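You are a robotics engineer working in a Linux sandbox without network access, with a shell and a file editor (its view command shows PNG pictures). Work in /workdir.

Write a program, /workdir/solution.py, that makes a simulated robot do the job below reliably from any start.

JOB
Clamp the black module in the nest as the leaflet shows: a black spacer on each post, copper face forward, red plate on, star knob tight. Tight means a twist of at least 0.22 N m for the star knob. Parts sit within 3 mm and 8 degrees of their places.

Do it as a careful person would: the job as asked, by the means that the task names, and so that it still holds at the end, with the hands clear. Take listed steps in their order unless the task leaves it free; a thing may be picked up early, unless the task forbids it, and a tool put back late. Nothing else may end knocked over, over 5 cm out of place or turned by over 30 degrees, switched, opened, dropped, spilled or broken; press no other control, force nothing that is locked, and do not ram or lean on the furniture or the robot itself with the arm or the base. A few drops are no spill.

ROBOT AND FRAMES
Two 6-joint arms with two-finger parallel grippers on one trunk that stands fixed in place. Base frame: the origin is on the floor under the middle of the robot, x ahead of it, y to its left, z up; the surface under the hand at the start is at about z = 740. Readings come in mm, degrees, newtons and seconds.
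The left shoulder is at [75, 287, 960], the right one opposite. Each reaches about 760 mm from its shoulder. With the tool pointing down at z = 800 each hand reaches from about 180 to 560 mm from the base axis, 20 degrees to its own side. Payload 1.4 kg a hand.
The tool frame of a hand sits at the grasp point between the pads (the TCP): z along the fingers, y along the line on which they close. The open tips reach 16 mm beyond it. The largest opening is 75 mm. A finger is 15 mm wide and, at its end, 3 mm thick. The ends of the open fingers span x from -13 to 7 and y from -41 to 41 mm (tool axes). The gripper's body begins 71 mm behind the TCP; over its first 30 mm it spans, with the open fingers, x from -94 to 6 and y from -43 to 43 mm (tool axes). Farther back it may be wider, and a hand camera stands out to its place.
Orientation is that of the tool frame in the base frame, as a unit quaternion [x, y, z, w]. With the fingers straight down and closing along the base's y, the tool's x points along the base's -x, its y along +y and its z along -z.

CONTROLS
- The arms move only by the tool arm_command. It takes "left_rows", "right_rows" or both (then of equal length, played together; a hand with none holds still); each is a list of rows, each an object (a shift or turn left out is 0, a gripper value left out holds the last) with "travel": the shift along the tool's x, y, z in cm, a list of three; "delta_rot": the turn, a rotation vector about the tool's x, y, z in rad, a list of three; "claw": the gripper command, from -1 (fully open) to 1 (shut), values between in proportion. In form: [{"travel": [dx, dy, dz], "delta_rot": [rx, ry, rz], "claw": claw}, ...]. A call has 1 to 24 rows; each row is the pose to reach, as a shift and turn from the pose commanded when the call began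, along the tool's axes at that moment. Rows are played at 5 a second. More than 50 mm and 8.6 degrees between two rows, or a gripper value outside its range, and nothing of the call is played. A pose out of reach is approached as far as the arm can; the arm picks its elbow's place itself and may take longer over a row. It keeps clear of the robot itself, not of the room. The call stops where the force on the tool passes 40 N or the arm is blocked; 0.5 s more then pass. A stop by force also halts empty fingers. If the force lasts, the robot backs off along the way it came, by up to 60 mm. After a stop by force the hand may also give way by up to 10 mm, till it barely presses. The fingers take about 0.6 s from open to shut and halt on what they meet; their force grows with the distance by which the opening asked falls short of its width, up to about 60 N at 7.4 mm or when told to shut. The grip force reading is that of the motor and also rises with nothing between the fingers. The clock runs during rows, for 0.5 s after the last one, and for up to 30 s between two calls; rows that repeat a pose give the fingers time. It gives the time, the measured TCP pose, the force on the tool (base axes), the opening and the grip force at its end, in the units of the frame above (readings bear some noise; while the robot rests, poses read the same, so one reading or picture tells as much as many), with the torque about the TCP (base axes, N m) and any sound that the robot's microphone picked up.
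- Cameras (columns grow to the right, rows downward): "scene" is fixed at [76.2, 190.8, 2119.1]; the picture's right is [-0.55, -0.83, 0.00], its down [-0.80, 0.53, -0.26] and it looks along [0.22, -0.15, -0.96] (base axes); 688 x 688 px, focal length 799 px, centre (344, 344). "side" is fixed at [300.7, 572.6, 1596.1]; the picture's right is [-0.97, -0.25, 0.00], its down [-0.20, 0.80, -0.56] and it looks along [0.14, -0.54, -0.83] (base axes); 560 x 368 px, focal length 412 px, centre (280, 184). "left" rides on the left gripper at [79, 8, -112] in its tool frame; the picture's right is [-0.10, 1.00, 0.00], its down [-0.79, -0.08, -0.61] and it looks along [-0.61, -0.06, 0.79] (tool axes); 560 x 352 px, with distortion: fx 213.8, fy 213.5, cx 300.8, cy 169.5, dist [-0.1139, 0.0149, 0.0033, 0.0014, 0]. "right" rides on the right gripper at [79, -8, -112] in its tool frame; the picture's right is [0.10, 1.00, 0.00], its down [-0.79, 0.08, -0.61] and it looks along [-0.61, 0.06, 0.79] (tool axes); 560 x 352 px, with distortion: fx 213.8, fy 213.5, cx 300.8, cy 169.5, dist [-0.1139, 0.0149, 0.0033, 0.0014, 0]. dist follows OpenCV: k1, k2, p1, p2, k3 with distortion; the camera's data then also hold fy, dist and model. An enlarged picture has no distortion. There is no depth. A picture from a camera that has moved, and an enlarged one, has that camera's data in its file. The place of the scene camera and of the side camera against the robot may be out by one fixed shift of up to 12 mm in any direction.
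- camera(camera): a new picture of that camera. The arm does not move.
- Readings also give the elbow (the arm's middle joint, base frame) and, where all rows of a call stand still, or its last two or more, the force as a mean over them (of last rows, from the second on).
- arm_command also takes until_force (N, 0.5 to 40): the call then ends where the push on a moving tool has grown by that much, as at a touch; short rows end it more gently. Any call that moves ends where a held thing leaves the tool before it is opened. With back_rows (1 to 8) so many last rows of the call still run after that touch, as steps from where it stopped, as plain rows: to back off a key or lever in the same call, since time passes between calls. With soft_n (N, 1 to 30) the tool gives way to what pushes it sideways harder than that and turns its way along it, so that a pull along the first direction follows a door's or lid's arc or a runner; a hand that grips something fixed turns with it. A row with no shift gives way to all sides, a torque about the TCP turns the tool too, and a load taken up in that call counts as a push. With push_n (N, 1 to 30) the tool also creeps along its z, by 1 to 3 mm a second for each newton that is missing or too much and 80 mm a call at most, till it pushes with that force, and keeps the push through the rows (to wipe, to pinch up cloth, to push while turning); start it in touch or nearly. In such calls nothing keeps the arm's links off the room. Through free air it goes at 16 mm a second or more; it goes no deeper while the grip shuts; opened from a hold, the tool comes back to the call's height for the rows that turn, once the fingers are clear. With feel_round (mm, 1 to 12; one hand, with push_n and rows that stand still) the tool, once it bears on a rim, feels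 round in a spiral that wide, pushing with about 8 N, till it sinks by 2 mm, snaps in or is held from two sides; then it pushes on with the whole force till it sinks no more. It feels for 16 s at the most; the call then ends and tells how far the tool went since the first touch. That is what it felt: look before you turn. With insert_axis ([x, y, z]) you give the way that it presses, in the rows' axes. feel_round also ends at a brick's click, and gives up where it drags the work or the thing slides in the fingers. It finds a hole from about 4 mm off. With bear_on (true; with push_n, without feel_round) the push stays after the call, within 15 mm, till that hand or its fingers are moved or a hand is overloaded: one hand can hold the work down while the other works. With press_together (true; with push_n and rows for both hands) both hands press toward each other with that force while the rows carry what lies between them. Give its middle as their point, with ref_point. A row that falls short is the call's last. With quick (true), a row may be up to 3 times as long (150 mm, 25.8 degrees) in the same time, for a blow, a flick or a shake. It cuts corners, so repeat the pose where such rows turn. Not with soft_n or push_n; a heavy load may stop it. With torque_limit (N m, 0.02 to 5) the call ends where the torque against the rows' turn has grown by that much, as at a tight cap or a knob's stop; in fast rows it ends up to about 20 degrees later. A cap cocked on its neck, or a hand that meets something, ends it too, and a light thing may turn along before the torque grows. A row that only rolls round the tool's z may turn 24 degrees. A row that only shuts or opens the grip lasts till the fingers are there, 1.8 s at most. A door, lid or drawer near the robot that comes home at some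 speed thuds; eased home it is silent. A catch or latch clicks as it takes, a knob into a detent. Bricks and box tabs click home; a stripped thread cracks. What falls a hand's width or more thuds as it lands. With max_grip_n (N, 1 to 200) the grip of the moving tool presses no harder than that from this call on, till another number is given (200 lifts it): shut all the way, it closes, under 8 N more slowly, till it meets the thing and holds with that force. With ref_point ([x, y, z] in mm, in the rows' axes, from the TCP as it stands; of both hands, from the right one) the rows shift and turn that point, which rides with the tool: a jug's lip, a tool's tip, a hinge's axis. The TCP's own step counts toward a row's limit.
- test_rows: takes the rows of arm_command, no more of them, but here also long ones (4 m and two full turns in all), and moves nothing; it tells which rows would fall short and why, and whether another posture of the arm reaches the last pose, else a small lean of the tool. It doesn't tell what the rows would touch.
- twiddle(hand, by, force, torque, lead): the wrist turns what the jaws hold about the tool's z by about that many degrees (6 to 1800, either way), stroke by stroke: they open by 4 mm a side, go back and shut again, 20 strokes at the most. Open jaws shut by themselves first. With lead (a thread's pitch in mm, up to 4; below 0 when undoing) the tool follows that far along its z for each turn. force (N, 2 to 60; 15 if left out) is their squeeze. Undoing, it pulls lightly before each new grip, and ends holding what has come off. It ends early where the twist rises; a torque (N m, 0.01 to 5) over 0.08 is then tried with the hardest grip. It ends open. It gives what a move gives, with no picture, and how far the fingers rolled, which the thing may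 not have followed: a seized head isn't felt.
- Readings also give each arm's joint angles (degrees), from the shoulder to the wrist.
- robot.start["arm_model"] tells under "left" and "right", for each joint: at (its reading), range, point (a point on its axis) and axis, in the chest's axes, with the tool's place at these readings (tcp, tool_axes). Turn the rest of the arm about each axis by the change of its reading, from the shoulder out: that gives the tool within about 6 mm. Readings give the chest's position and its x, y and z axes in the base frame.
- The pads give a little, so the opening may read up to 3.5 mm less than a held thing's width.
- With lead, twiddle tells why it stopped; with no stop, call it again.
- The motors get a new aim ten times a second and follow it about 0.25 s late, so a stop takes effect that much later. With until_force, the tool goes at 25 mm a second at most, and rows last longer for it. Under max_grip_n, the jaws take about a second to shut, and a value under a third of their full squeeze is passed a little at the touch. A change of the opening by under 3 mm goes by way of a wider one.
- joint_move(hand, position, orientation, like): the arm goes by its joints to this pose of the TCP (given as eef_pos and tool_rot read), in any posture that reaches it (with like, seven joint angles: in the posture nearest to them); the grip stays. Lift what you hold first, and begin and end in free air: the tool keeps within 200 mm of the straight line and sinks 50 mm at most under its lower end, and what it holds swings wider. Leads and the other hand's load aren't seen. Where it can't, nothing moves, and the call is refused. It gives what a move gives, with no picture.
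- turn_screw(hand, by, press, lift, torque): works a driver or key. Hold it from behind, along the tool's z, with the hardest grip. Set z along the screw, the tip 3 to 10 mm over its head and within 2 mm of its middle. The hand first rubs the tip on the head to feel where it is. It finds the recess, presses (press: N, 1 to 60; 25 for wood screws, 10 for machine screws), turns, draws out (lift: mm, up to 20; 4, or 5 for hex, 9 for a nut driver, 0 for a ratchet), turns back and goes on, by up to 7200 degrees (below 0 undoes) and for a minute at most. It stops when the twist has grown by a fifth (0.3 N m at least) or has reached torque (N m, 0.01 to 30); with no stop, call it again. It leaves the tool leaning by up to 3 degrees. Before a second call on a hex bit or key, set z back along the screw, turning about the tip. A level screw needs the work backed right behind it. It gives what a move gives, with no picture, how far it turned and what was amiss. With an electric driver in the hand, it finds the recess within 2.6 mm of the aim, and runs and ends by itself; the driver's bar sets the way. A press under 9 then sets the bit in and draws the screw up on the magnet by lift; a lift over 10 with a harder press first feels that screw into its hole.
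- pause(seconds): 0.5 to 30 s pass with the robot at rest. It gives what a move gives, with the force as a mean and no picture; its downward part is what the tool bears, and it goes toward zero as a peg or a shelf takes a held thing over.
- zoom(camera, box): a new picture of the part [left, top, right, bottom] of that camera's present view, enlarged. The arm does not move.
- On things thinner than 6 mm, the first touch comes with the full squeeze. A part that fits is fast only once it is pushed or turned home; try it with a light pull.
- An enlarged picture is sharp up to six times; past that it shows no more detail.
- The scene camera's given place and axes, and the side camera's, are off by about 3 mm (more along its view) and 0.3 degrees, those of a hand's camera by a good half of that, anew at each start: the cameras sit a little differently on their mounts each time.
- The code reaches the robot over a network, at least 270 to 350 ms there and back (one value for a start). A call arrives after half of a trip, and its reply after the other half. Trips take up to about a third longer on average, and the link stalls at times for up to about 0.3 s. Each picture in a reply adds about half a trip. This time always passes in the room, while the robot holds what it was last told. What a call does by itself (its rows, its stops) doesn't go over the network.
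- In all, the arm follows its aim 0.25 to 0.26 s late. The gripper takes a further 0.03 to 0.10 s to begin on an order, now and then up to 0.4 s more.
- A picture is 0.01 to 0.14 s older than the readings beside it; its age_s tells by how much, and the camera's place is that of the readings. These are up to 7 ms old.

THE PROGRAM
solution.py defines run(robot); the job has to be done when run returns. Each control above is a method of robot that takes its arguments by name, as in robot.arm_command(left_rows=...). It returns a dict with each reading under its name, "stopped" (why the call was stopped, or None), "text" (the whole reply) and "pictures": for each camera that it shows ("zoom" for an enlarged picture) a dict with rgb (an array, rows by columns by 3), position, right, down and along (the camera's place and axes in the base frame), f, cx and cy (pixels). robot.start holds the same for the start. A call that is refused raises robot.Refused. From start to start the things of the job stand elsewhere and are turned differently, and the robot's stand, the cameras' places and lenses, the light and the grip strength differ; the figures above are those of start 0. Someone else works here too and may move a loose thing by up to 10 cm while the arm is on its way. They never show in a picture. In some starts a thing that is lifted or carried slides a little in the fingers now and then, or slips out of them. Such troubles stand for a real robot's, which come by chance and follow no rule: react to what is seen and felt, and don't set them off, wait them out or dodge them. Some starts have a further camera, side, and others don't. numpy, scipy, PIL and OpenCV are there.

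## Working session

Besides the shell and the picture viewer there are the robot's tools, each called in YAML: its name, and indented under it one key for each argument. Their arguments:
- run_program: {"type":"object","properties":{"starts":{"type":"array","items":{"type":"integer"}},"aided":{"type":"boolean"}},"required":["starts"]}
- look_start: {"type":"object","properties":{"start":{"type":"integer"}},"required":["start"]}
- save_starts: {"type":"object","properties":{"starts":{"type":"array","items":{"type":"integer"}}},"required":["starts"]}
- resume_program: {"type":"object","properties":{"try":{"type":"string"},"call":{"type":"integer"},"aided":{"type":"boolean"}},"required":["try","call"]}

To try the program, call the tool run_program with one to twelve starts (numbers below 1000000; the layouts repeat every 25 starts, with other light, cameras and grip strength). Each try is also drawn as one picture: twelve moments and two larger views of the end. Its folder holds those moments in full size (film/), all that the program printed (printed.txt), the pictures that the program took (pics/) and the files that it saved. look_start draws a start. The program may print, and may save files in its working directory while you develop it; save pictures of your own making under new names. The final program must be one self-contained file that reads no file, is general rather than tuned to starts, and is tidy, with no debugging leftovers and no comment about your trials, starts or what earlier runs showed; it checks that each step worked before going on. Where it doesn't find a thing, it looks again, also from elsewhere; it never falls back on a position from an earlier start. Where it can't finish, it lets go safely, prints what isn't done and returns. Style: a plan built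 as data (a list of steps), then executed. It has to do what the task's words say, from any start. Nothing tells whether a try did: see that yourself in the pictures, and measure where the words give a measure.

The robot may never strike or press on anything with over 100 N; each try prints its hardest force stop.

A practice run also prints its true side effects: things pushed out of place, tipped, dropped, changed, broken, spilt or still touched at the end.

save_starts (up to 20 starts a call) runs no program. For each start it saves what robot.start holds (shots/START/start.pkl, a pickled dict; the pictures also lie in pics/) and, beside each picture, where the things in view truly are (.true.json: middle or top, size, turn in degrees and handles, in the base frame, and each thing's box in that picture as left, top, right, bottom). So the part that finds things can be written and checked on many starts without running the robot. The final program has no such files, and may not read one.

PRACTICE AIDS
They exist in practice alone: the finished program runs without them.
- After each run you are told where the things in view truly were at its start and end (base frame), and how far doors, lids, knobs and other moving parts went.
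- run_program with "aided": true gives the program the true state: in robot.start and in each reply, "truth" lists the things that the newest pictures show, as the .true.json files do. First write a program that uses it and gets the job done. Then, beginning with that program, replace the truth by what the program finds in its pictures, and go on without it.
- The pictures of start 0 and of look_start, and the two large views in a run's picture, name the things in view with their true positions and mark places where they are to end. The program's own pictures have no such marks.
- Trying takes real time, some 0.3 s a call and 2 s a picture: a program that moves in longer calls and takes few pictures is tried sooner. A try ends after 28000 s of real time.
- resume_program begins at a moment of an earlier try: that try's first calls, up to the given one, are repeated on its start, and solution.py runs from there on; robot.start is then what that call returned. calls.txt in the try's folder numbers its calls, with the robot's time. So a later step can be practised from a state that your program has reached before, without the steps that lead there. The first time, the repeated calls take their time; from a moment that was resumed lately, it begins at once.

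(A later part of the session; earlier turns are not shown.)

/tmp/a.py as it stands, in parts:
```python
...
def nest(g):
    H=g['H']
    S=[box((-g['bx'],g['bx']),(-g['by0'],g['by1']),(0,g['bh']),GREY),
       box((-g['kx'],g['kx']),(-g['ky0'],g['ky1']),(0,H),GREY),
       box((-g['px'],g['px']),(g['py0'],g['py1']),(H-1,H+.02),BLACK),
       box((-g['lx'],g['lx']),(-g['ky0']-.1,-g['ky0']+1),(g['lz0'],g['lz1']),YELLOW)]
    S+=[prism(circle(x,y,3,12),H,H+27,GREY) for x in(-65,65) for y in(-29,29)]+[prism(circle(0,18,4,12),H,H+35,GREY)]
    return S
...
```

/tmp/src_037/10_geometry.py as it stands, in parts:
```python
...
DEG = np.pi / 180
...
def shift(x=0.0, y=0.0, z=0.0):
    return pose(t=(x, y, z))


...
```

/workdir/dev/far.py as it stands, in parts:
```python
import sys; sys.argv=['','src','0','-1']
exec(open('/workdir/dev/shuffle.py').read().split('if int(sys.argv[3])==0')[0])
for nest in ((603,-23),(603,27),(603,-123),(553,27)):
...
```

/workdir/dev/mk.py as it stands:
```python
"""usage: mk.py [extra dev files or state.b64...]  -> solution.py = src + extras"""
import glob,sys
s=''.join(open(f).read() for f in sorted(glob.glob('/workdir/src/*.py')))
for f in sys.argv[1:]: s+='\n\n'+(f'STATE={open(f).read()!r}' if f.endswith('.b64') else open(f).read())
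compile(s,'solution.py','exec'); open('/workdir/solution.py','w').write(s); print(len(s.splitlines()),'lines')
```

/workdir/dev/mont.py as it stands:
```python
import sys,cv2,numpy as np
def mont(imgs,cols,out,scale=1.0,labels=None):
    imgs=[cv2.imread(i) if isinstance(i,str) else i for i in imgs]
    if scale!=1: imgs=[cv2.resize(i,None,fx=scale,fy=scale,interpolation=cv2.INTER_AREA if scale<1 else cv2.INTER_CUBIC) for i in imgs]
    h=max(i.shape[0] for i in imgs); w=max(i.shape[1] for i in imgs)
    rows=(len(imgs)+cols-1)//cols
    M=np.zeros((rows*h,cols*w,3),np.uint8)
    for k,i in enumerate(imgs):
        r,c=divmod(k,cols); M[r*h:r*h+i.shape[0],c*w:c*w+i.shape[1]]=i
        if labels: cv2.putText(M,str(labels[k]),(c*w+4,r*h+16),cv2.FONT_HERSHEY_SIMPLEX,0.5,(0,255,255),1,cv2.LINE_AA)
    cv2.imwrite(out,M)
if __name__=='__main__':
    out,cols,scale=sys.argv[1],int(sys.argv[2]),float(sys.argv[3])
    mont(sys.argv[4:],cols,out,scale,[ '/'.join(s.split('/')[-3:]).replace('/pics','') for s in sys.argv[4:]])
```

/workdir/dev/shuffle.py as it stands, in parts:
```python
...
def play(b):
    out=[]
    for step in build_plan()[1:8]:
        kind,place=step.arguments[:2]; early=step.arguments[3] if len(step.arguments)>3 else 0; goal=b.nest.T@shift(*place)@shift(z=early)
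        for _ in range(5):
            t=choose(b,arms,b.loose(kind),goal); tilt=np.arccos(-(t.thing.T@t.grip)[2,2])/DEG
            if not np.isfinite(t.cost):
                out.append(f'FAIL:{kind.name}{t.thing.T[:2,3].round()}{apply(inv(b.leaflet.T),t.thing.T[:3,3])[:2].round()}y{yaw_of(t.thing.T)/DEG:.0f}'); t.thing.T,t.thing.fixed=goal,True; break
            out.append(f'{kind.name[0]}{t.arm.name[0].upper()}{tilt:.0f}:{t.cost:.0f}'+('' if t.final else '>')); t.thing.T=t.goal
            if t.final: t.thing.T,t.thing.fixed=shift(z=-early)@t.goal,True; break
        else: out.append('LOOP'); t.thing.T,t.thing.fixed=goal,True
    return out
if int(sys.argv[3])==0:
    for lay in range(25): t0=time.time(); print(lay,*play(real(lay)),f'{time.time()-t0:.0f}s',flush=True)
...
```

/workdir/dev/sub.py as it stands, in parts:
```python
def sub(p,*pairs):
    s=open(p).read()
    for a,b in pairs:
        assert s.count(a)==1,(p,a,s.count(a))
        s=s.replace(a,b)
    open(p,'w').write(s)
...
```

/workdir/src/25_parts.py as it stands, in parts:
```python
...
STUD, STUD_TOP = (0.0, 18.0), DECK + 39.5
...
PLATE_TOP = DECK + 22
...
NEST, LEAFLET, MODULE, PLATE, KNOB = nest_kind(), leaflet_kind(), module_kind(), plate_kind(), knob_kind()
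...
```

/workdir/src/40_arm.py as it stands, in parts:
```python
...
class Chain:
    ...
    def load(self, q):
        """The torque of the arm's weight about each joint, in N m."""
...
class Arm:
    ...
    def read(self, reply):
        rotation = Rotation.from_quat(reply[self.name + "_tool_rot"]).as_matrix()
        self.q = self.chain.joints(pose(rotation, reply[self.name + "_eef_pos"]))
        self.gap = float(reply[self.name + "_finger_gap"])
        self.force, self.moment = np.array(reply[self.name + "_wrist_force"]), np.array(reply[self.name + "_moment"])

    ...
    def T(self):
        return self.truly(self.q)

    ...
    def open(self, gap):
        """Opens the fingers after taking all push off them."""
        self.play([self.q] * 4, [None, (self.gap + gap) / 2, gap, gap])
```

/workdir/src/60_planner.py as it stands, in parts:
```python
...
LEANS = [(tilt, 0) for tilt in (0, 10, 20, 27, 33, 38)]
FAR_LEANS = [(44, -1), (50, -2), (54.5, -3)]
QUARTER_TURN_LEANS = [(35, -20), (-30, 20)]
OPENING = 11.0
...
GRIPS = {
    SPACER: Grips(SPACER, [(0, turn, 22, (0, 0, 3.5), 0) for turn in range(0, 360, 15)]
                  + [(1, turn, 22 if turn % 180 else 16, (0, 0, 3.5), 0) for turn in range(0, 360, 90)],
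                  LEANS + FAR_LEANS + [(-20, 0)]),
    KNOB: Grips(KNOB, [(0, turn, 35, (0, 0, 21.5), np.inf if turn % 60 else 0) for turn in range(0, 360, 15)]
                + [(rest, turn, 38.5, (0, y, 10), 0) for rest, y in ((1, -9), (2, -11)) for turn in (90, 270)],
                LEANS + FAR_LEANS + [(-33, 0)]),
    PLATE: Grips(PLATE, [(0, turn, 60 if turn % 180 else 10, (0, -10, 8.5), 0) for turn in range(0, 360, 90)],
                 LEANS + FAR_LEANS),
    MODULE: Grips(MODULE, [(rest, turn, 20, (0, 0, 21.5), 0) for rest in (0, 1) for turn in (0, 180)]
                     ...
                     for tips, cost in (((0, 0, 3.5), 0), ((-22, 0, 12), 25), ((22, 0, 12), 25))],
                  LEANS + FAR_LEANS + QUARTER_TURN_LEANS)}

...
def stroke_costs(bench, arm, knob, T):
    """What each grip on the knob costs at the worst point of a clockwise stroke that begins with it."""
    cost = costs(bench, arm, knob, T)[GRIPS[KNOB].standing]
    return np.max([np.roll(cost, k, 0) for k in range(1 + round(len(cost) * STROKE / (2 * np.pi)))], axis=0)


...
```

```bash
cd /workdir && export OMP_NUM_THREADS=1 && python3 dev/far.py && python3 - <<'E'
import pickle,numpy as np
L=pickle.load(open('/workdir/dev/layouts.pkl','rb'))
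for k,o in L.items(): print(k,np.round(o['nest']),[(a,np.round(b).tolist(),round(c)) for a,b,c in o['parts'] if a in('module','plate','knob')])
E
```

```text
nest (603, -23)
  module l 0 20:    -     27:    -     33:    -     38:    -     44:    -     50:    -     55:    -     60: 10/ 4/26 [-20.  74.  27.  47.  54.  54.]
  module r 180 20:    -     27:    -     33:    -     38:    -     44:    -     50:    -     55:  8/ 4/40 60: 15/ 4/26 [ 16.  71.  33.  50. -57. -61.]
  plate l 0 20:    -     27:    -     33:    -     38:    -     44:    -     50:    -     55:    -     60:  3/ 8/47 [-20.  77.  16.  55.  55.  54.]
  plate l 90 20:    -     27:    -     33:    -     38:  5/ 8/106 44: 22/ 8/91 50: 31/ 8/75 55: 37/ 8/61 60: 42/ 8/47 [-39.  56.  64.   6. -33. -22.]
  plate r 180 20:    -     27:    -     33:    -     38:    -     44:    -     50:    -     55: -0/ 8/61 60: 11/ 8/47 [ 15.  72.  25.  57. -57. -61.]
  plate r 90 20:    -     27:    -     33: 12/ 8/118 38: 24/ 8/106 44: 34/ 8/91 50: 41/ 8/75 55: 46/ 8/61 60: 51/ 8/47 [35. 50. 75. -1. 29. 19.]
  knob left [ inf  inf  inf  inf  inf  inf  inf 15.2 16.1  inf]
  knob right [ inf  inf  inf  inf  inf  inf 14.4 14.3 15.5  inf]
nest (603, 27)
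  module l 0 20:    -     27:    -     33:    -     38:    -     44:    -     50:    -     55:  9/ 4/40 60: 16/ 4/26 [-15.  71.  33.  51.  57.  62.]
  module r 180 20:    -     27:    -     33:    -     38:    -     44:    -     50:    -     55:    -     60:  9/ 4/26 [ 21.  75.  26.  47. -54. -53.]
  plate l 0 20:    -     27:    -     33:    -     38:    -     44:    -     50:    -     55:  1/ 8/61 60: 11/ 8/47 [-15.  72.  25.  58.  57.  62.]
  plate l 90 20:    -     27:    -     33: 14/ 8/118 38: 25/ 8/106 44: 35/ 8/91 50: 42/ 8/75 55: 47/ 8/61 60: 52/ 8/47 [-34.  50.  76.  -2. -29. -19.]
  plate r 180 20:    -     27:    -     33:    -     38:    -     44:    -     50:    -     55:    -     60:  1/ 8/47 [ 20.  78.  15.  55. -54. -54.]
  plate r 90 20:    -     27:    -     33:    -     38:  0/ 8/106 44: 20/ 8/91 50: 30/ 8/75 55: 36/ 8/61 60: 42/ 8/47 [39. 56. 63.  7. 33. 22.]
  knob left [ inf  inf  inf  inf  inf  inf 14.3 14.1 15.5  inf]
  knob right [ inf  inf  inf  inf  inf  inf  inf 15.3 16.1  inf]
nest (603, -123)
  module r 180 20:    -     27:    -     33:    -     38:    -     44: -3/ 4/70 50:  7/ 4/54 55: 11/ 4/40 60: 13/ 4/26 [  5.  71.  31.  68. -60. -80.]
  plate l 90 20:    -     27:    -     33:    -     38:    -     44:    -     50:    -     55:    -     60:  8/ 8/47 [-46.  77.  21.  31. -39. -28.]
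  plate r 180 20:    -     27:    -     33:    -     38:    -     44:    -     50:    -     55:  4/ 8/61 60:  8/ 8/47 [  5.  73.  22.  75. -60. -80.]
  plate r 90 20: -0/ 8/126 27: 24/ 8/123 33: 35/ 8/118 38: 42/ 8/106 44: 49/ 8/91 50: 55/ 8/75 55: 60/ 8/61 60: 61/ 8/47 [ 24.  42.  92. -13.  20.  12.]
  knob left [inf inf inf inf inf inf inf inf inf inf]
  knob right [ inf  inf  inf  inf 11.2 11.4 12.8 14.5 15.9  inf]
nest (553, 27)
  module l 0 20:    -     27:  5/ 4/102 33: 16/ 4/97 38: 22/ 4/85 44: 27/ 4/70 50: 32/ 4/54 55: 35/ 4/40 60: 32/ 4/26 [-17.  57.  61.  35.  56.  59.]
  module r 180 20:    -     27:    -     33:    -     38:  9/ 4/85 44: 19/ 4/70 50: 26/ 4/54 55: 31/ 4/40 60: 35/ 4/26 [ 22.  60.  56.  29. -53. -50.]
  plate l 0 20:    -     27:    -     33: 13/ 8/118 38: 19/ 8/106 44: 25/ 8/91 50: 30/ 8/75 55: 33/ 8/61 60: 32/ 8/47 [-16.  56.  57.  40.  56.  60.]
  plate l 90 20:  5/ 8/126 27: 25/ 8/123 33: 34/ 8/118 38: 41/ 8/106 44: 48/ 8/91 50: 53/ 8/75 55: 58/ 8/61 60: 56/ 8/47 [-38.  43.  89.  -7. -32. -21.]
  plate r 180 20:    -     27:    -     33:    -     38:  4/ 8/106 44: 16/ 8/91 50: 24/ 8/75 55: 29/ 8/61 60: 33/ 8/47 [ 22.  59.  52.  34. -53. -51.]
  plate r 90 20:    -     27:    -     33: 19/ 8/118 38: 28/ 8/106 44: 37/ 8/91 50: 43/ 8/75 55: 48/ 8/61 60: 52/ 8/47 [43. 49. 77.  1. 36. 25.]
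  knob left [ inf  inf  inf  inf 11.  10.9 12.2 14.1 15.8  inf]
  knob right [ inf  inf  inf  inf  inf 12.1 12.8 14.5 15.9  inf]
0 [553.  27.] [('module', [440.0, -179.0], -173), ('plate', [491.0, -267.0], 170), ('knob', [445.0, -105.0], -23)]
1 [453.  27.] [('module', [322.0, 36.0], 67), ('plate', [422.0, -220.0], -124), ('knob', [292.0, -120.0], -14)]
2 [453. -73.] [('module', [345.0, 41.0], -64), ('plate', [390.0, -362.0], 172), ('knob', [328.0, -214.0], 170)]
3 [453. -73.] [('module', [339.0, -299.0], -109), ('plate', [486.0, -367.0], 69), ('knob', [344.0, -209.0], -21)]
4 [ 503. -123.] [('module', [368.0, -59.0], -29), ('plate', [418.0, -438.0], 146), ('knob', [361.0, -227.0], -92)]
5 [553. -73.] [('module', [583.0, 237.0], 154), ('plate', [520.0, -330.0], -69), ('knob', [408.0, 1.0], 89)]
6 [ 553. -123.] [('module', [464.0, 33.0], -111), ('plate', [495.0, -400.0], 38), ('knob', [473.0, -196.0], -110)]
7 [453. -73.] [('module', [441.0, 135.0], 172), ('plate', [586.0, -265.0], -155), ('knob', [262.0, 49.0], 34)]
8 [503. -73.] [('module', [373.0, -154.0], 59), ('plate', [475.0, -336.0], -88), ('knob', [391.0, -319.0], 83)]
9 [503.  27.] [('module', [364.0, 200.0], -94), ('plate', [564.0, -292.0], 36), ('knob', [421.0, -106.0], 157)]
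10 [453.  27.] [('module', [348.0, 168.0], 85), ('plate', [474.0, -275.0], 148), ('knob', [385.0, 44.0], 10)]
11 [503.  27.] [('module', [346.0, 184.0], 98), ('plate', [463.0, -219.0], 172), ('knob', [383.0, -107.0], 17)]
12 [503. -73.] [('module', [445.0, 130.0], -145), ('plate', [443.0, -274.0], 13), ('knob', [420.0, -154.0], 63)]
13 [453.  27.] [('module', [330.0, -59.0], -132), ('plate', [540.0, -279.0], 76), ('knob', [430.0, -209.0], -124)]
14 [553.  77.] [('module', [493.0, -83.0], 121), ('plate', [469.0, -217.0], 154), ('knob', [415.0, 9.0], 24)]
15 [503.  27.] [('module', [493.0, 224.0], 85), ('plate', [518.0, -253.0], 90), ('knob', [353.0, -144.0], -54)]
16 [453. -73.] [('module', [318.0, -69.0], 96), ('plate', [378.0, -381.0], 178), ('knob', [498.0, -254.0], 85)]
17 [503. -23.] [('module', [386.0, 21.0], 177), ('plate', [408.0, -278.0], -12), ('knob', [538.0, -191.0], -73)]
18 [453.  77.] [('module', [307.0, 154.0], 144), ('plate', [402.0, -184.0], 79), ('knob', [296.0, -2.0], 38)]
19 [503. -73.] [('module', [406.0, -255.0], -167), ('plate', [516.0, -308.0], -93), ('knob', [383.0, -133.0], -102)]
20 [ 553. -123.] [('module', [411.0, -27.0], 120), ('plate', [543.0, -307.0], -40), ('knob', [436.0, -144.0], -179)]
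21 [603. -23.] [('module', [462.0, 16.0], -128), ('plate', [567.0, -289.0], 147), ('knob', [486.0, -133.0], 116)]
22 [503.  27.] [('module', [338.0, -135.0], -92), ('plate', [445.0, -206.0], -78), ('knob', [377.0, 58.0], 84)]
23 [503. -73.] [('module', [356.0, -311.0], 81), ('plate', [551.0, -396.0], 92), ('knob', [392.0, -211.0], 43)]
24 [ 503. -123.] [('module', [431.0, 44.0], -22), ('plate', [377.0, -297.0], 115), ('knob', [349.0, -148.0], -120)]
```

```bash
cd /workdir && ls runs | tail -15 && ls runs/037_start21* && cat runs/037_start21*/printed.txt
```

```text
035_start138
035_start139
036_start150
036_start157
037_start15
037_start16
037_start17
037_start18
037_start19
037_start20
037_start21
037_start22
037_start23
037_start24
039_start21
calls.txt
film
film.png
pics
printed.txt
solution.py
Trouble (put a spacer on post 3): the spacer is not where it was seen
Trouble (put a spacer on post 4): no grip brings the spacer to its place
Trouble (put a spacer on post 4): no grip brings the spacer to its place
Trouble (put a spacer on post 4): no grip brings the spacer to its place
Trouble (put a spacer on post 4): no grip brings the spacer to its place
Trouble (put a spacer on post 4): no grip brings the spacer to its place
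Trouble (put a spacer on post 4): no grip brings the spacer to its place
Not done: put a spacer on post 4; put the module in its pocket, copper face forward; put the red plate on; set the star knob on the stud; tighten the star knob; check the plate and take the hands clear
```

```bash
cd /workdir && export OMP_NUM_THREADS=1 && cp -r src /tmp/src_pre040 && python3 - <<'E'
exec(open('dev/sub.py').read())
sub('src/60_planner.py',
("FAR_LEANS = [(44, -1), (50, -2), (54.5, -3)]\n","STEEP_LEANS = [(tilt, 0) for tilt in (44, 50, 55, 59)]\nFAR_LEANS = [(44, -1), (50, -2), (54.5, -3)]\n"),
("LEANS + FAR_LEANS + [(-33, 0)]","LEANS + STEEP_LEANS + [(-33, 0)]"),
("                 LEANS + FAR_LEANS),","                 LEANS + STEEP_LEANS),"),
("LEANS + FAR_LEANS + QUARTER","LEANS + STEEP_LEANS + QUARTER"))
s=open('dev/shuffle.py').read()
s=s.replace("""    return out
if int""","""    knob=next(t for t in b.things if t.kind is KNOB); seat=b.nest.T@shift(*STUD,PLATE_TOP)
    o={a:stroke_costs(b,a,knob,seat) for a in arms}; a=min(o,key=lambda a:o[a].min()); g=GRIPS[KNOB].T[np.unravel_index(o[a].argmin(),o[a].shape)]
    out.append(('T' if np.isfinite(o[a].min()) else 'FAIL:T')+f'{a.name[0].upper()}{np.arccos(-g[2,2])/DEG:.0f}:{o[a].min():.0f}')
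    return out
if int""")
open('dev/shuffle.py','w').write(s)
E
time python3 dev/shuffle.py src 0 0
```

```text
0 sL27:19 sR27:21 sL20:17 sL27:20 mR44:29 pR44:25 kL33:15 TL38:11 1s
1 sL10:16 sR20:18 sL0:16 sL20:20 mL0:23 pR10:13 kL10:10 TL10:8 3s
2 sL20:17 sR20:17 sL10:16 sL27:19 mR10:18 pR0:11 kR10:10 TR10:7 1s
3 sR20:17 sR10:16 sL10:16 sR27:19 mR0:17 pR0:14 kR10:10 TR10:7 1s
4 sR20:17 sR20:17 sR20:18 sR27:19 mR0:22 pR10:12 kR10:10 TR10:8 2s
5 sR33:21 sR20:18 sR20:18 sR33:23 mL20:40> mR27:22 pR20:13 kR27:13 TR27:9 3s
6 sR27:20 sR20:17 sR27:19 sL20:33> sR10:16 mR20:20 pR0:17 kR20:12 TR27:9 2s
7 sR20:17 sR10:16 sL10:16 sR10:16 mL0:33> mR0:17 pR20:14 kR10:10 TR10:7 4s
8 sL27:19 sR10:17 sL20:17 sR27:19 mR0:29 pR10:11 kR20:11 TR20:8 1s
9 sL20:17 sL27:20 sL10:16 sL20:17 mL20:21 pR20:33> pL20:14 kR27:13 TL27:9 3s
10 sL10:16 sL20:18 sL0:15 sL10:16 mL0:22 pR10:13 kR27:15 TL10:8 2s
11 sL20:17 sR20:18 sL10:16 sL20:17 mL0:37> mR27:21 pR27:16 kL20:11 TL27:9 3s
12 sR27:19 sR10:18 sL20:17 sL33:22 mR27:23 pR10:14 kR20:11 TR20:8 1s
13 sL10:16 sR20:18 sL0:15 sL38:28 mR10:18 pR10:28> pL10:12 kR20:11 TL10:8 3s
14 sL20:18 sL33:21 sL10:16 sL20:18 mR0:41> mL27:22 pR0:28> pL20:13 kL27:13 TL27:9 5s
15 sL20:17 sL27:20 sL10:16 sL55:79> sR10:16 mL10:22 pR27:22 kL20:12 TL27:9 2s
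16 sR20:17 sR10:16 sL10:16 sL27:19 mL10:33> mR0:17 pR0:11 kR10:10 TR10:7 4s
17 sL20:18 sR20:21 sL10:16 sL27:19 mR20:20 pR20:15 kR20:12 TR27:9 1s
18 sL10:16 sL20:17 sL0:15 sL10:16 mL0:34> mL0:18 pR0:27> pL10:11 kL10:10 TL10:7 5s
19 sL27:19 sR10:20 sL20:17 sL33:22 mR10:17 pR10:11 kR20:11 TR20:8 1s
20 sR27:20 sR33:22 sL33:21 sL27:36> sR10:17 mR0:22 pR20:14 kR20:12 TR27:9 1s
21 sL38:24 sR33:22 sL27:20 sL54:89> sR27:19 mR55:41 pR20:38> pR38:19 kR38:18 TR50:14 5s
22 sL20:17 sR27:19 sL10:16 sL20:17 mL20:19 pR27:15 kL20:11 TL27:9 1s
23 sR27:19 sR10:16 sR20:17 sL33:21 mR10:20 pR20:17 kR20:11 TR20:8 1s
24 sR20:17 sR10:16 sL20:18 sR38:23 mR0:26 pR10:13 kR10:10 TR10:8 1s
real	0m58.415s
user	0m56.226s
sys	0m2.059s
```

```bash
cd /workdir && export OMP_NUM_THREADS=1 && python3 dev/mk.py dev/debug.py && cat dev/debug.py && cat dev/stat.py && cat dev/pic.py
```

```text
1736 lines
import os,time,pickle,sys
np.set_printoptions(suppress=True,precision=1,linewidth=200)
_log=open('log.txt','w'); _n=[0]; _clock=[0]
def note(*a):
    print(f'[{_clock[0]}]',*[round(x,2) if isinstance(x,float) else x for x in a],file=_log,flush=True)
_Fit=Fit
class Fit(_Fit):
    def __init__(self,views,solids,guess,*a,**k):
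        _Fit.__init__(self,views,solids,guess,*a,**k)
        fr=sys._getframe(1); who=fr.f_code.co_name
        while who in('match','locate','<listcomp>','<genexpr>'): fr=fr.f_back; who=fr.f_code.co_name
        if who in('identify','find_nest','<genexpr>') or who=='confirm' and solids is KNOB.solids and self.share<.5: return
        _n[0]+=1; v=views[0]
        im=np.ascontiguousarray((255*(v.rgb[:,:,::-1]/255)**.7).astype(np.uint8))
        if self.count:
            i=0
            for o in self.outlines:
                if o.view is v:
                    for p,g in zip(v.project(apply(self.T,o.points)),self.good[i:i+len(o.points)]):
                        cv2.circle(im,tuple(int(x) for x in (p-.5)*16),14,(0,255,0) if g else (255,0,255),-1,cv2.LINE_AA,4)
                i+=len(o.points)
        cv2.putText(im,f'{_n[0]} {who} {self.share:.2f}',(4,14),0,.5,(0,255,255),1)
        cv2.imwrite(f'f{_n[0]:03d}.jpg',im)
        pickle.dump((v.T,v.f,v.centre,guess,self.T,_clock[0]),open(f'f{_n[0]:03d}.pkl','wb'))
        note(' fit',_n[0],who,self.share,self.count,between(guess,self.T)/[1,1,1,DEG,DEG,DEG])
class _Spy:
    def __init__(s,r): s.r=r; s.start=r.start; s.Refused=r.Refused
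    def __getattr__(s,n):
        def f(**k):
            out=getattr(s.r,n)(**k); _clock[0]+=1
            if out.get('stopped'): note('STOPPED',out['stopped'])
            for l in out['text'].split('\n'):
                if any(x in l.lower() for x in('sound','heard','microph','thud','click','crack')): note('SOUND',l)
            return out
        return f
import base64,zlib
_KINDS={k.name:k for k in(NEST,LEAFLET,SPACER,MODULE,PLATE,KNOB)}
_ARM=('errors','mount','given_mount','command','command_known','asked','first_grip','failed_at','shut','q','gap','sightings','grip')
def save_state(w,extra=None):
    st=w.robot.start
    start={k:v for k,v in st.items() if k not in('pictures','truth','text')}
    start['pictures']={c:{**p,'rgb':np.zeros(p['rgb'].shape,np.uint8)} for c,p in st['pictures'].items()}
    d=dict(start=start,clock=_clock[0],things=[(t.kind.name,t.T,t.fixed) for t in w.bench.things],spots=w.bench.spots,fallen={k.name:v for k,v in w.bench.fallen.items()},busy=w.busy and w.busy.name,extra=extra,
           arms=[{k:getattr(a,k) for k in _ARM} for a in w.arms],held=[w.bench.things.index(a.held) if a.held in w.bench.things else None for a in w.arms])
    open(f'state{_clock[0]}.b64','wb').write(base64.b64encode(zlib.compress(pickle.dumps(d)))); note('STATE',extra)
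def load_state(robot,text):
    d=pickle.loads(zlib.decompress(base64.b64decode(text))); r=_Spy(robot); r.start=d['start']; w=Worker(r); _clock[0]=d['clock']
    w.bench.things=[Thing(_KINDS[n],T,f) for n,T,f in d['things']]; w.bench.nest,w.bench.leaflet=w.bench.things[:2]; w.bench.spots=d['spots']; w.bench.fallen={_KINDS[n]:(d['fallen'][n] if isinstance(d['fallen'],dict) else np.array([400.,0,800])) for n in d.get('fallen',())}
    for a,s,h in zip(w.arms,d['arms'],d['held']):
        a.__dict__.update(s); a.held=None if h is None else w.bench.things[h]
        if a.name==d['busy']: w.busy=a
    return w,d['extra']

def note_step(w,i):
    note('STEP',i,build_plan()[i].text); save_state(w,i)
_run=run
def run(robot):
    global TIGHT,GUARD
    PROBE(robot)
    _run(_Spy(robot))
def PROBE(robot): pass
import sys,glob,re,collections,numpy as np
np.set_printoptions(suppress=True,precision=2,linewidth=170)
S=collections.defaultdict(list)
num=lambda s:[float(x) for x in re.findall(r'-?\d+\.?\d*(?:e-?\d+)?',s)]
for f in sorted(sum([glob.glob(f'/workdir/runs/{p}*/log.txt') for p in sys.argv[1:]],[])):
    kind='-'; ev=[]
    for l in open(f):
        p=l.split()
        if len(p)<2 or not l.startswith('['): continue
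        rest=l.split(None,2)[2] if len(p)>2 else ''
        if p[1]=='transfer': kind=p[2]
        elif p[1]=='fit' and p[3] in('sight_held','sight_nest','calibrate'): S[p[3],kind].append(num(rest)[1:3])
        elif p[1]=='sight':
            v=np.array(num(rest)).reshape(-1,3); v=v[np.argsort(-v[:,0]*v[:,2]**4)]; S['sight',kind].append(v[0])
            if len(v)>1: S['flipratio',kind].append([v[1,0]*v[1,2]**4/max(v[0,0]*v[0,2]**4,1e-9)])
        elif p[1]=='confirm': v=num(rest); S['confirm',kind].append([np.linalg.norm(v[:3])]+v[3:])
        elif p[1] in('trimmed','seen'): v=num(rest); S[p[1],kind].append([np.hypot(*v[:2]),v[2]])
        elif p[1]=='shut': v=num(rest); S['shut',kind].append(v[:3]+v[6:])
        if p[1] in('wiggled','STOPPED','SOUND','TROUBLE'): ev.append(p[0]+p[1][:4]+':'+kind)
    print(f.split('/')[-2],' '.join(ev)[:300])
for k in sorted(S):
    v=np.array(S[k]); print(*k,len(v),'min',v.min(0),'med',np.median(v,0),'max',v.max(0))
import sys; sys.path.insert(0,'/workdir/dev')
import glob
from mont import mont
def pic(run,clock):
    L=[l.split() for l in open(f'/workdir/runs/{run}/calls.txt') if l[0].isdigit()]
    after=sum(1 for l in L if l[3]=='zoom' and int(l[0])>clock)
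    return sorted(glob.glob(f'/workdir/runs/{run}/pics/*_zoom.png'))[-1-after]
if __name__=='__main__':
    items=[a.split(':') for a in sys.argv[3:]]
    mont([pic(r,int(c)) for r,cs in items for c in cs.split(',')],int(sys.argv[1]),'/tmp/m.png',float(sys.argv[2]),[r[-2:]+' '+c for r,cs in items for c in cs.split(',')])
```

run_program:
  starts: [21,15,0]

```text
start 21: the program ran to its end; ended at 279 s after 146 calls; force stops 0; side effects: none; picture: runs/040_start21/film.png
truly, at the start (base frame, mm): sample module middle [462.0, 16.0, 761.0], turned -128.0 degrees; clamp plate middle [567.0, -289.0, 750.0], turned 147.0 degrees; nest spacer middle [463.0, -72.0, 748.0], turned -168.0 degrees; nest spacer middle [484.0, 104.0, 748.0], turned -14.0 degrees; nest spacer middle [482.0, 359.0, 748.0], turned -147.0 degrees; nest spacer middle [761.0, 186.0, 748.0], turned -46.0 degrees; star knob middle [486.0, -133.0, 757.0], turned 116.0 degrees; electronic load middle [533.0, 720.0, 799.0], turned -90.0 degrees; long sleeve middle [548.0, -725.0, 773.0], turned -90.0 degrees
truly, at the end (base frame, mm): sample module middle [462.0, 16.0, 761.0], turned -128.0 degrees; clamp plate middle [567.0, -289.0, 750.0], turned 147.0 degrees; nest spacer middle [632.0, -88.0, 784.0], turned 180.0 degrees; nest spacer middle [632.0, 42.0, 784.0], turned -18.0 degrees; nest spacer middle [574.0, 42.0, 784.0], turned -178.0 degrees; nest spacer middle [761.0, 186.0, 748.0], turned -46.0 degrees; star knob middle [486.0, -133.0, 757.0], turned 116.0 degrees
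Trouble (put a spacer on post 4): no grip brings the spacer to its place
Trouble (put a spacer on post 4): no grip brings the spacer to its place
Trouble (put a spacer on post 4): no grip brings the spacer to its place
Trouble (put a spacer on post 4): no grip brings the spacer to its place
Trouble (put a spacer on post 4): no grip brings the spacer to its place
Trouble (put a spacer on post 4): no grip brings the spacer to its place
Not done: put a spacer on post 4; put the module in its pocket, copper face forward; put the red plate on; set the star knob on the stud; tighten the star knob; check the plate and take the hands clear

start 15: the program ran to its end; ended at 293 s after 135 calls; force stops 0; side effects: none; picture: runs/040_start15/film.png
truly, at the start (base frame, mm): sample module middle [493.0, 224.0, 761.0], turned 85.0 degrees; clamp plate middle [518.0, -253.0, 750.0], turned 90.0 degrees; nest spacer middle [357.0, 251.0, 748.0], turned -148.0 degrees; nest spacer middle [507.0, 327.0, 748.0], turned -49.0 degrees; nest spacer middle [666.0, 301.0, 748.0], turned 97.0 degrees; nest spacer middle [384.0, 46.0, 748.0], turned 36.0 degrees; star knob middle [353.0, -144.0, 757.0], turned -54.0 degrees
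truly, at the end (base frame, mm): sample module middle [493.0, 224.0, 761.0], turned 85.0 degrees; clamp plate middle [518.0, -253.0, 750.0], turned 90.0 degrees; nest spacer middle [532.0, 92.0, 784.0], turned -165.0 degrees; nest spacer middle [474.0, 92.0, 784.0], turned -86.0 degrees; nest spacer middle [666.0, 301.0, 748.0], turned 97.0 degrees; nest spacer middle [532.0, -38.0, 784.0], turned 23.0 degrees; star knob middle [353.0, -144.0, 757.0], turned -54.0 degrees; electronic load middle [433.0, 770.0, 799.0], turned -90.0 degrees; long sleeve middle [513.0, -675.0, 773.0], turned -90.0 degrees
Trouble (put a spacer on post 4): no free way for the arm
Trouble (put a spacer on post 4): no free way for the arm
Trouble (put a spacer on post 4): no free way for the arm
Trouble (put a spacer on post 4): no free way for the arm
Trouble (put a spacer on post 4): no free way for the arm
Trouble (put a spacer on post 4): no free way for the arm
Not done: put a spacer on post 4; put the module in its pocket, copper face forward; put the red plate on; set the star knob on the stud; tighten the star knob; check the plate and take the hands clear

start 0: the program ran to its end; ended at 768 s after 338 calls; force stops 0; side effects: none; picture: runs/040_start0/film.png
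truly, at the start (base frame, mm): sample module middle [440.0, -179.0, 761.0], turned -173.0 degrees; clamp plate middle [491.0, -267.0, 750.0], turned 170.0 degrees; nest spacer middle [478.0, 379.0, 748.0], turned 25.0 degrees; nest spacer middle [421.0, 319.0, 748.0], turned 32.0 degrees; nest spacer middle [454.0, 30.0, 748.0], turned 23.0 degrees; nest spacer middle [446.0, 175.0, 748.0], turned -136.0 degrees; star knob middle [445.0, -105.0, 757.0], turned -23.0 degrees; long sleeve middle [498.0, -675.0, 773.0], turned -90.0 degrees; long sleeve middle [563.0, -675.0, 773.0], turned -90.0 degrees
truly, at the end (base frame, mm): sample module middle [535.0, 27.0, 771.0], turned -90.0 degrees; clamp plate middle [553.0, 27.0, 802.0], turned -90.0 degrees; nest spacer middle [524.0, -38.0, 784.0], turned -23.0 degrees; nest spacer middle [524.0, 92.0, 784.0], turned 2.0 degrees; nest spacer middle [582.0, 92.0, 784.0], turned 44.0 degrees; nest spacer middle [582.0, -38.0, 784.0], turned -157.0 degrees; star knob middle [571.0, 27.0, 815.0], turned -113.0 degrees; long sleeve middle [498.0, -675.0, 773.0], turned -90.0 degrees; electronic load middle [483.0, 770.0, 799.0], turned -90.0 degrees
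The module is clamped and the knob is tight.
```

```bash
cd /workdir && export OMP_NUM_THREADS=1 && for s in 21 15; do echo == $s; grep -v ' fit' runs/040_start$s/log.txt | tail -32 | cut -c1-170; ls runs/040_start$s/*.b64; done; python3 dev/stat.py 040_start0
```

```text
== 21
[94] STATE 3
[94] transfer spacer left True 27 20.25 [475.8 350.6 740. ] [ 0.  0. 10.]
[98] sight [(0.97, 37, 0.97)]
[100] sight [(0.99, 91, 1.0)]
[104] sight [(0.98, 99, 1.0)]
[105] shut [ 0.2  0.2 -0.7  0.3  0.1 -0.1] 20.8
[112] above [ 1.4  3.6 33. ] [0. 0.]
[114] trimmed [ 0.6 -0.1 32.6]
[115] down [-1.4  1.4 21.6] [ 5.8 -3.1  1.4]
[116] down [ 0.7  0.2 11.5] [1.7 0.1 2.2]
[117] down [0.8 0.4 0.4] [-1.4  0.7  1.2]
[118] down [ 1.   1.2 -0.6] [ 3.  -0.1  0.9]
[119] seen [ 0.6  1.3 -0.4] [ 3.  -0.1  0.9]
[122] confirm [ 0.3 -0.1 -0. ] 1.0 29 0.98
[122] STEP 4 put a spacer on post 4
[122] STATE 4
[122] TROUBLE put a spacer on post 4 no grip brings the spacer to its place
[124] STEP 4 put a spacer on post 4
[124] STATE 4
[127] TROUBLE put a spacer on post 4 no grip brings the spacer to its place
[128] STEP 4 put a spacer on post 4
[128] STATE 4
[131] TROUBLE put a spacer on post 4 no grip brings the spacer to its place
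[132] STEP 4 put a spacer on post 4
[132] STATE 4
[135] TROUBLE put a spacer on post 4 no grip brings the spacer to its place
[136] STEP 4 put a spacer on post 4
[136] STATE 4
[139] TROUBLE put a spacer on post 4 no grip brings the spacer to its place
[140] STEP 4 put a spacer on post 4
[140] STATE 4
[143] TROUBLE put a spacer on post 4 no grip brings the spacer to its place
runs/040_start21/state0.b64
runs/040_start21/state122.b64
runs/040_start21/state124.b64
runs/040_start21/state128.b64
runs/040_start21/state132.b64
runs/040_start21/state136.b64
runs/040_start21/state140.b64
runs/040_start21/state38.b64
runs/040_start21/state64.b64
runs/040_start21/state94.b64
== 15
[118] above [-1.2 -0.7 32.7] [0. 0.]
[119] trimmed [-0.5  0.4 33.2]
[120] down [ 0.6  0.1 20.5] [1.1 0.1 1.1]
[121] down [0.9 0.3 9.2] [-2.4  0.9  1.4]
[122] down [-0.9  1.1 -0.8] [ 0.9 -0.7  4.7]
[123] down [ 0.8  0.2 -0.4] [ 3.9 -2.2  4.8]
[124] seen [ 0.7  0.4 -0.3] [ 3.9 -2.2  4.8]
[127] confirm [-0.1  0.1 -0.2] 1.0 25 0.98
[127] STEP 4 put a spacer on post 4
[127] STATE 4
[127] transfer spacer left False 54 78.64 [654.4 299.1 740. ] [ 0.  0. 10.]
[127] TROUBLE put a spacer on post 4 no free way for the arm
[128] STEP 4 put a spacer on post 4
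[128] STATE 4
[128] transfer spacer left False 54 88.64 [654.4 299.1 740. ] [ 0.  0. 10.]
[128] TROUBLE put a spacer on post 4 no free way for the arm
[129] STEP 4 put a spacer on post 4
[129] STATE 4
[129] transfer spacer left False 54 98.64 [654.4 299.1 740. ] [ 0.  0. 10.]
[129] TROUBLE put a spacer on post 4 no free way for the arm
[130] STEP 4 put a spacer on post 4
[130] STATE 4
[130] transfer spacer left False 54 108.64 [654.4 299.1 740. ] [ 0.  0. 10.]
[130] TROUBLE put a spacer on post 4 no free way for the arm
[131] STEP 4 put a spacer on post 4
[131] STATE 4
[131] transfer spacer left False 54 118.64 [654.4 299.1 740. ] [ 0.  0. 10.]
[131] TROUBLE put a spacer on post 4 no free way for the arm
[132] STEP 4 put a spacer on post 4
[132] STATE 4
[132] transfer spacer left False 54 128.64 [654.4 299.1 740. ] [ 0.  0. 10.]
[132] TROUBLE put a spacer on post 4 no free way for the arm
runs/040_start15/state0.b64
runs/040_start15/state101.b64
runs/040_start15/state127.b64
runs/040_start15/state128.b64
runs/040_start15/state129.b64
runs/040_start15/state130.b64
runs/040_start15/state131.b64
runs/040_start15/state132.b64
runs/040_start15/state40.b64
runs/040_start15/state74.b64
040_start0 [174]wigg:module
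calibrate - 12 min [  0.77 254.  ] med [  0.91 359.5 ] max [  0.98 475.  ]
confirm knob 3 min [ 0.42  0.91 35.    0.94] med [ 0.79  0.99 41.    0.94] max [  0.92   1.   137.     0.98]
confirm module 1 min [ 0.61  0.94 34.    0.96] med [ 0.61  0.94 34.    0.96] max [ 0.61  0.94 34.    0.96]
confirm plate 1 min [  0.1    0.99 120.     0.97] med [  0.1    0.99 120.     0.97] max [  0.1    0.99 120.     0.97]
confirm spacer 4 min [ 0.24  1.   26.    0.95] med [ 0.42  1.   29.    0.95] max [ 0.47  1.   31.    0.98]
seen knob 1 min [ 1.  -0.2] med [ 1.  -0.2] max [ 1.  -0.2]
seen module 1 min [ 0.64 -1.3 ] med [ 0.64 -1.3 ] max [ 0.64 -1.3 ]
seen plate 1 min [ 0.85 -0.8 ] med [ 0.85 -0.8 ] max [ 0.85 -0.8 ]
seen spacer 4 min [ 0.81 -1.1 ] med [ 1.17 -0.8 ] max [1.49 0.7 ]
shut knob 1 min [ 0.2 -1.9 -0.3 35.3] med [ 0.2 -1.9 -0.3 35.3] max [ 0.2 -1.9 -0.3 35.3]
shut module 1 min [-1.6 -0.9  0.4 19.3] med [-1.6 -0.9  0.4 19.3] max [-1.6 -0.9  0.4 19.3]
shut plate 1 min [-0.7  1.1 -0.2 11.5] med [-0.7  1.1 -0.2 11.5] max [-0.7  1.1 -0.2 11.5]
shut spacer 4 min [-3.7 -1.1 -0.9 20.5] med [-1.2   0.05 -0.45 20.65] max [-0.2  0.7  0.9 20.8]
sight knob 3 min [ 0.92 47.    0.99] med [ 0.95 80.    1.  ] max [  0.96 105.     1.  ]
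sight module 3 min [ 0.94 69.    0.97] med [  0.99 128.     1.  ] max [  1. 132.   1.]
sight plate 3 min [ 0.96 75.    0.98] med [  0.99 146.     1.  ] max [  1. 155.   1.]
sight spacer 12 min [ 0.91 40.    0.97] med [ 0.99 88.5   1.  ] max [  1. 112.   1.]
sight_held knob 2 min [ 0.97 72.  ] med [ 0.98 72.5 ] max [ 0.99 73.  ]
sight_held module 4 min [ 0.36 12.  ] med [ 0.62 45.  ] max [ 0.81 80.  ]
sight_held plate 2 min [  0.97 169.  ] med [  0.98 170.  ] max [  0.99 171.  ]
sight_held spacer 13 min [0.67 8.  ] med [ 0.92 44.  ] max [ 1. 70.]
sight_nest knob 6 min [  0.93 302.  ] med [  0.95 338.5 ] max [  0.97 432.  ]
sight_nest module 3 min [  0.91 224.  ] med [  0.91 294.  ] max [  0.97 319.  ]
sight_nest plate 3 min [  0.86 136.  ] med [  0.87 139.  ] max [  0.88 203.  ]
sight_nest spacer 12 min [  0.92 344.  ] med [  0.96 385.  ] max [  0.98 485.  ]
trimmed knob 1 min [ 0.4 18.4] med [ 0.4 18.4] max [ 0.4 18.4]
trimmed module 1 min [ 0.81 18.8 ] med [ 0.81 18.8 ] max [ 0.81 18.8 ]
trimmed plate 1 min [ 0.42 22.2 ] med [ 0.42 22.2 ] max [ 0.42 22.2 ]
trimmed spacer 4 min [ 0.32 26.9 ] med [ 0.65 28.6 ] max [ 1.02 33.1 ]
```

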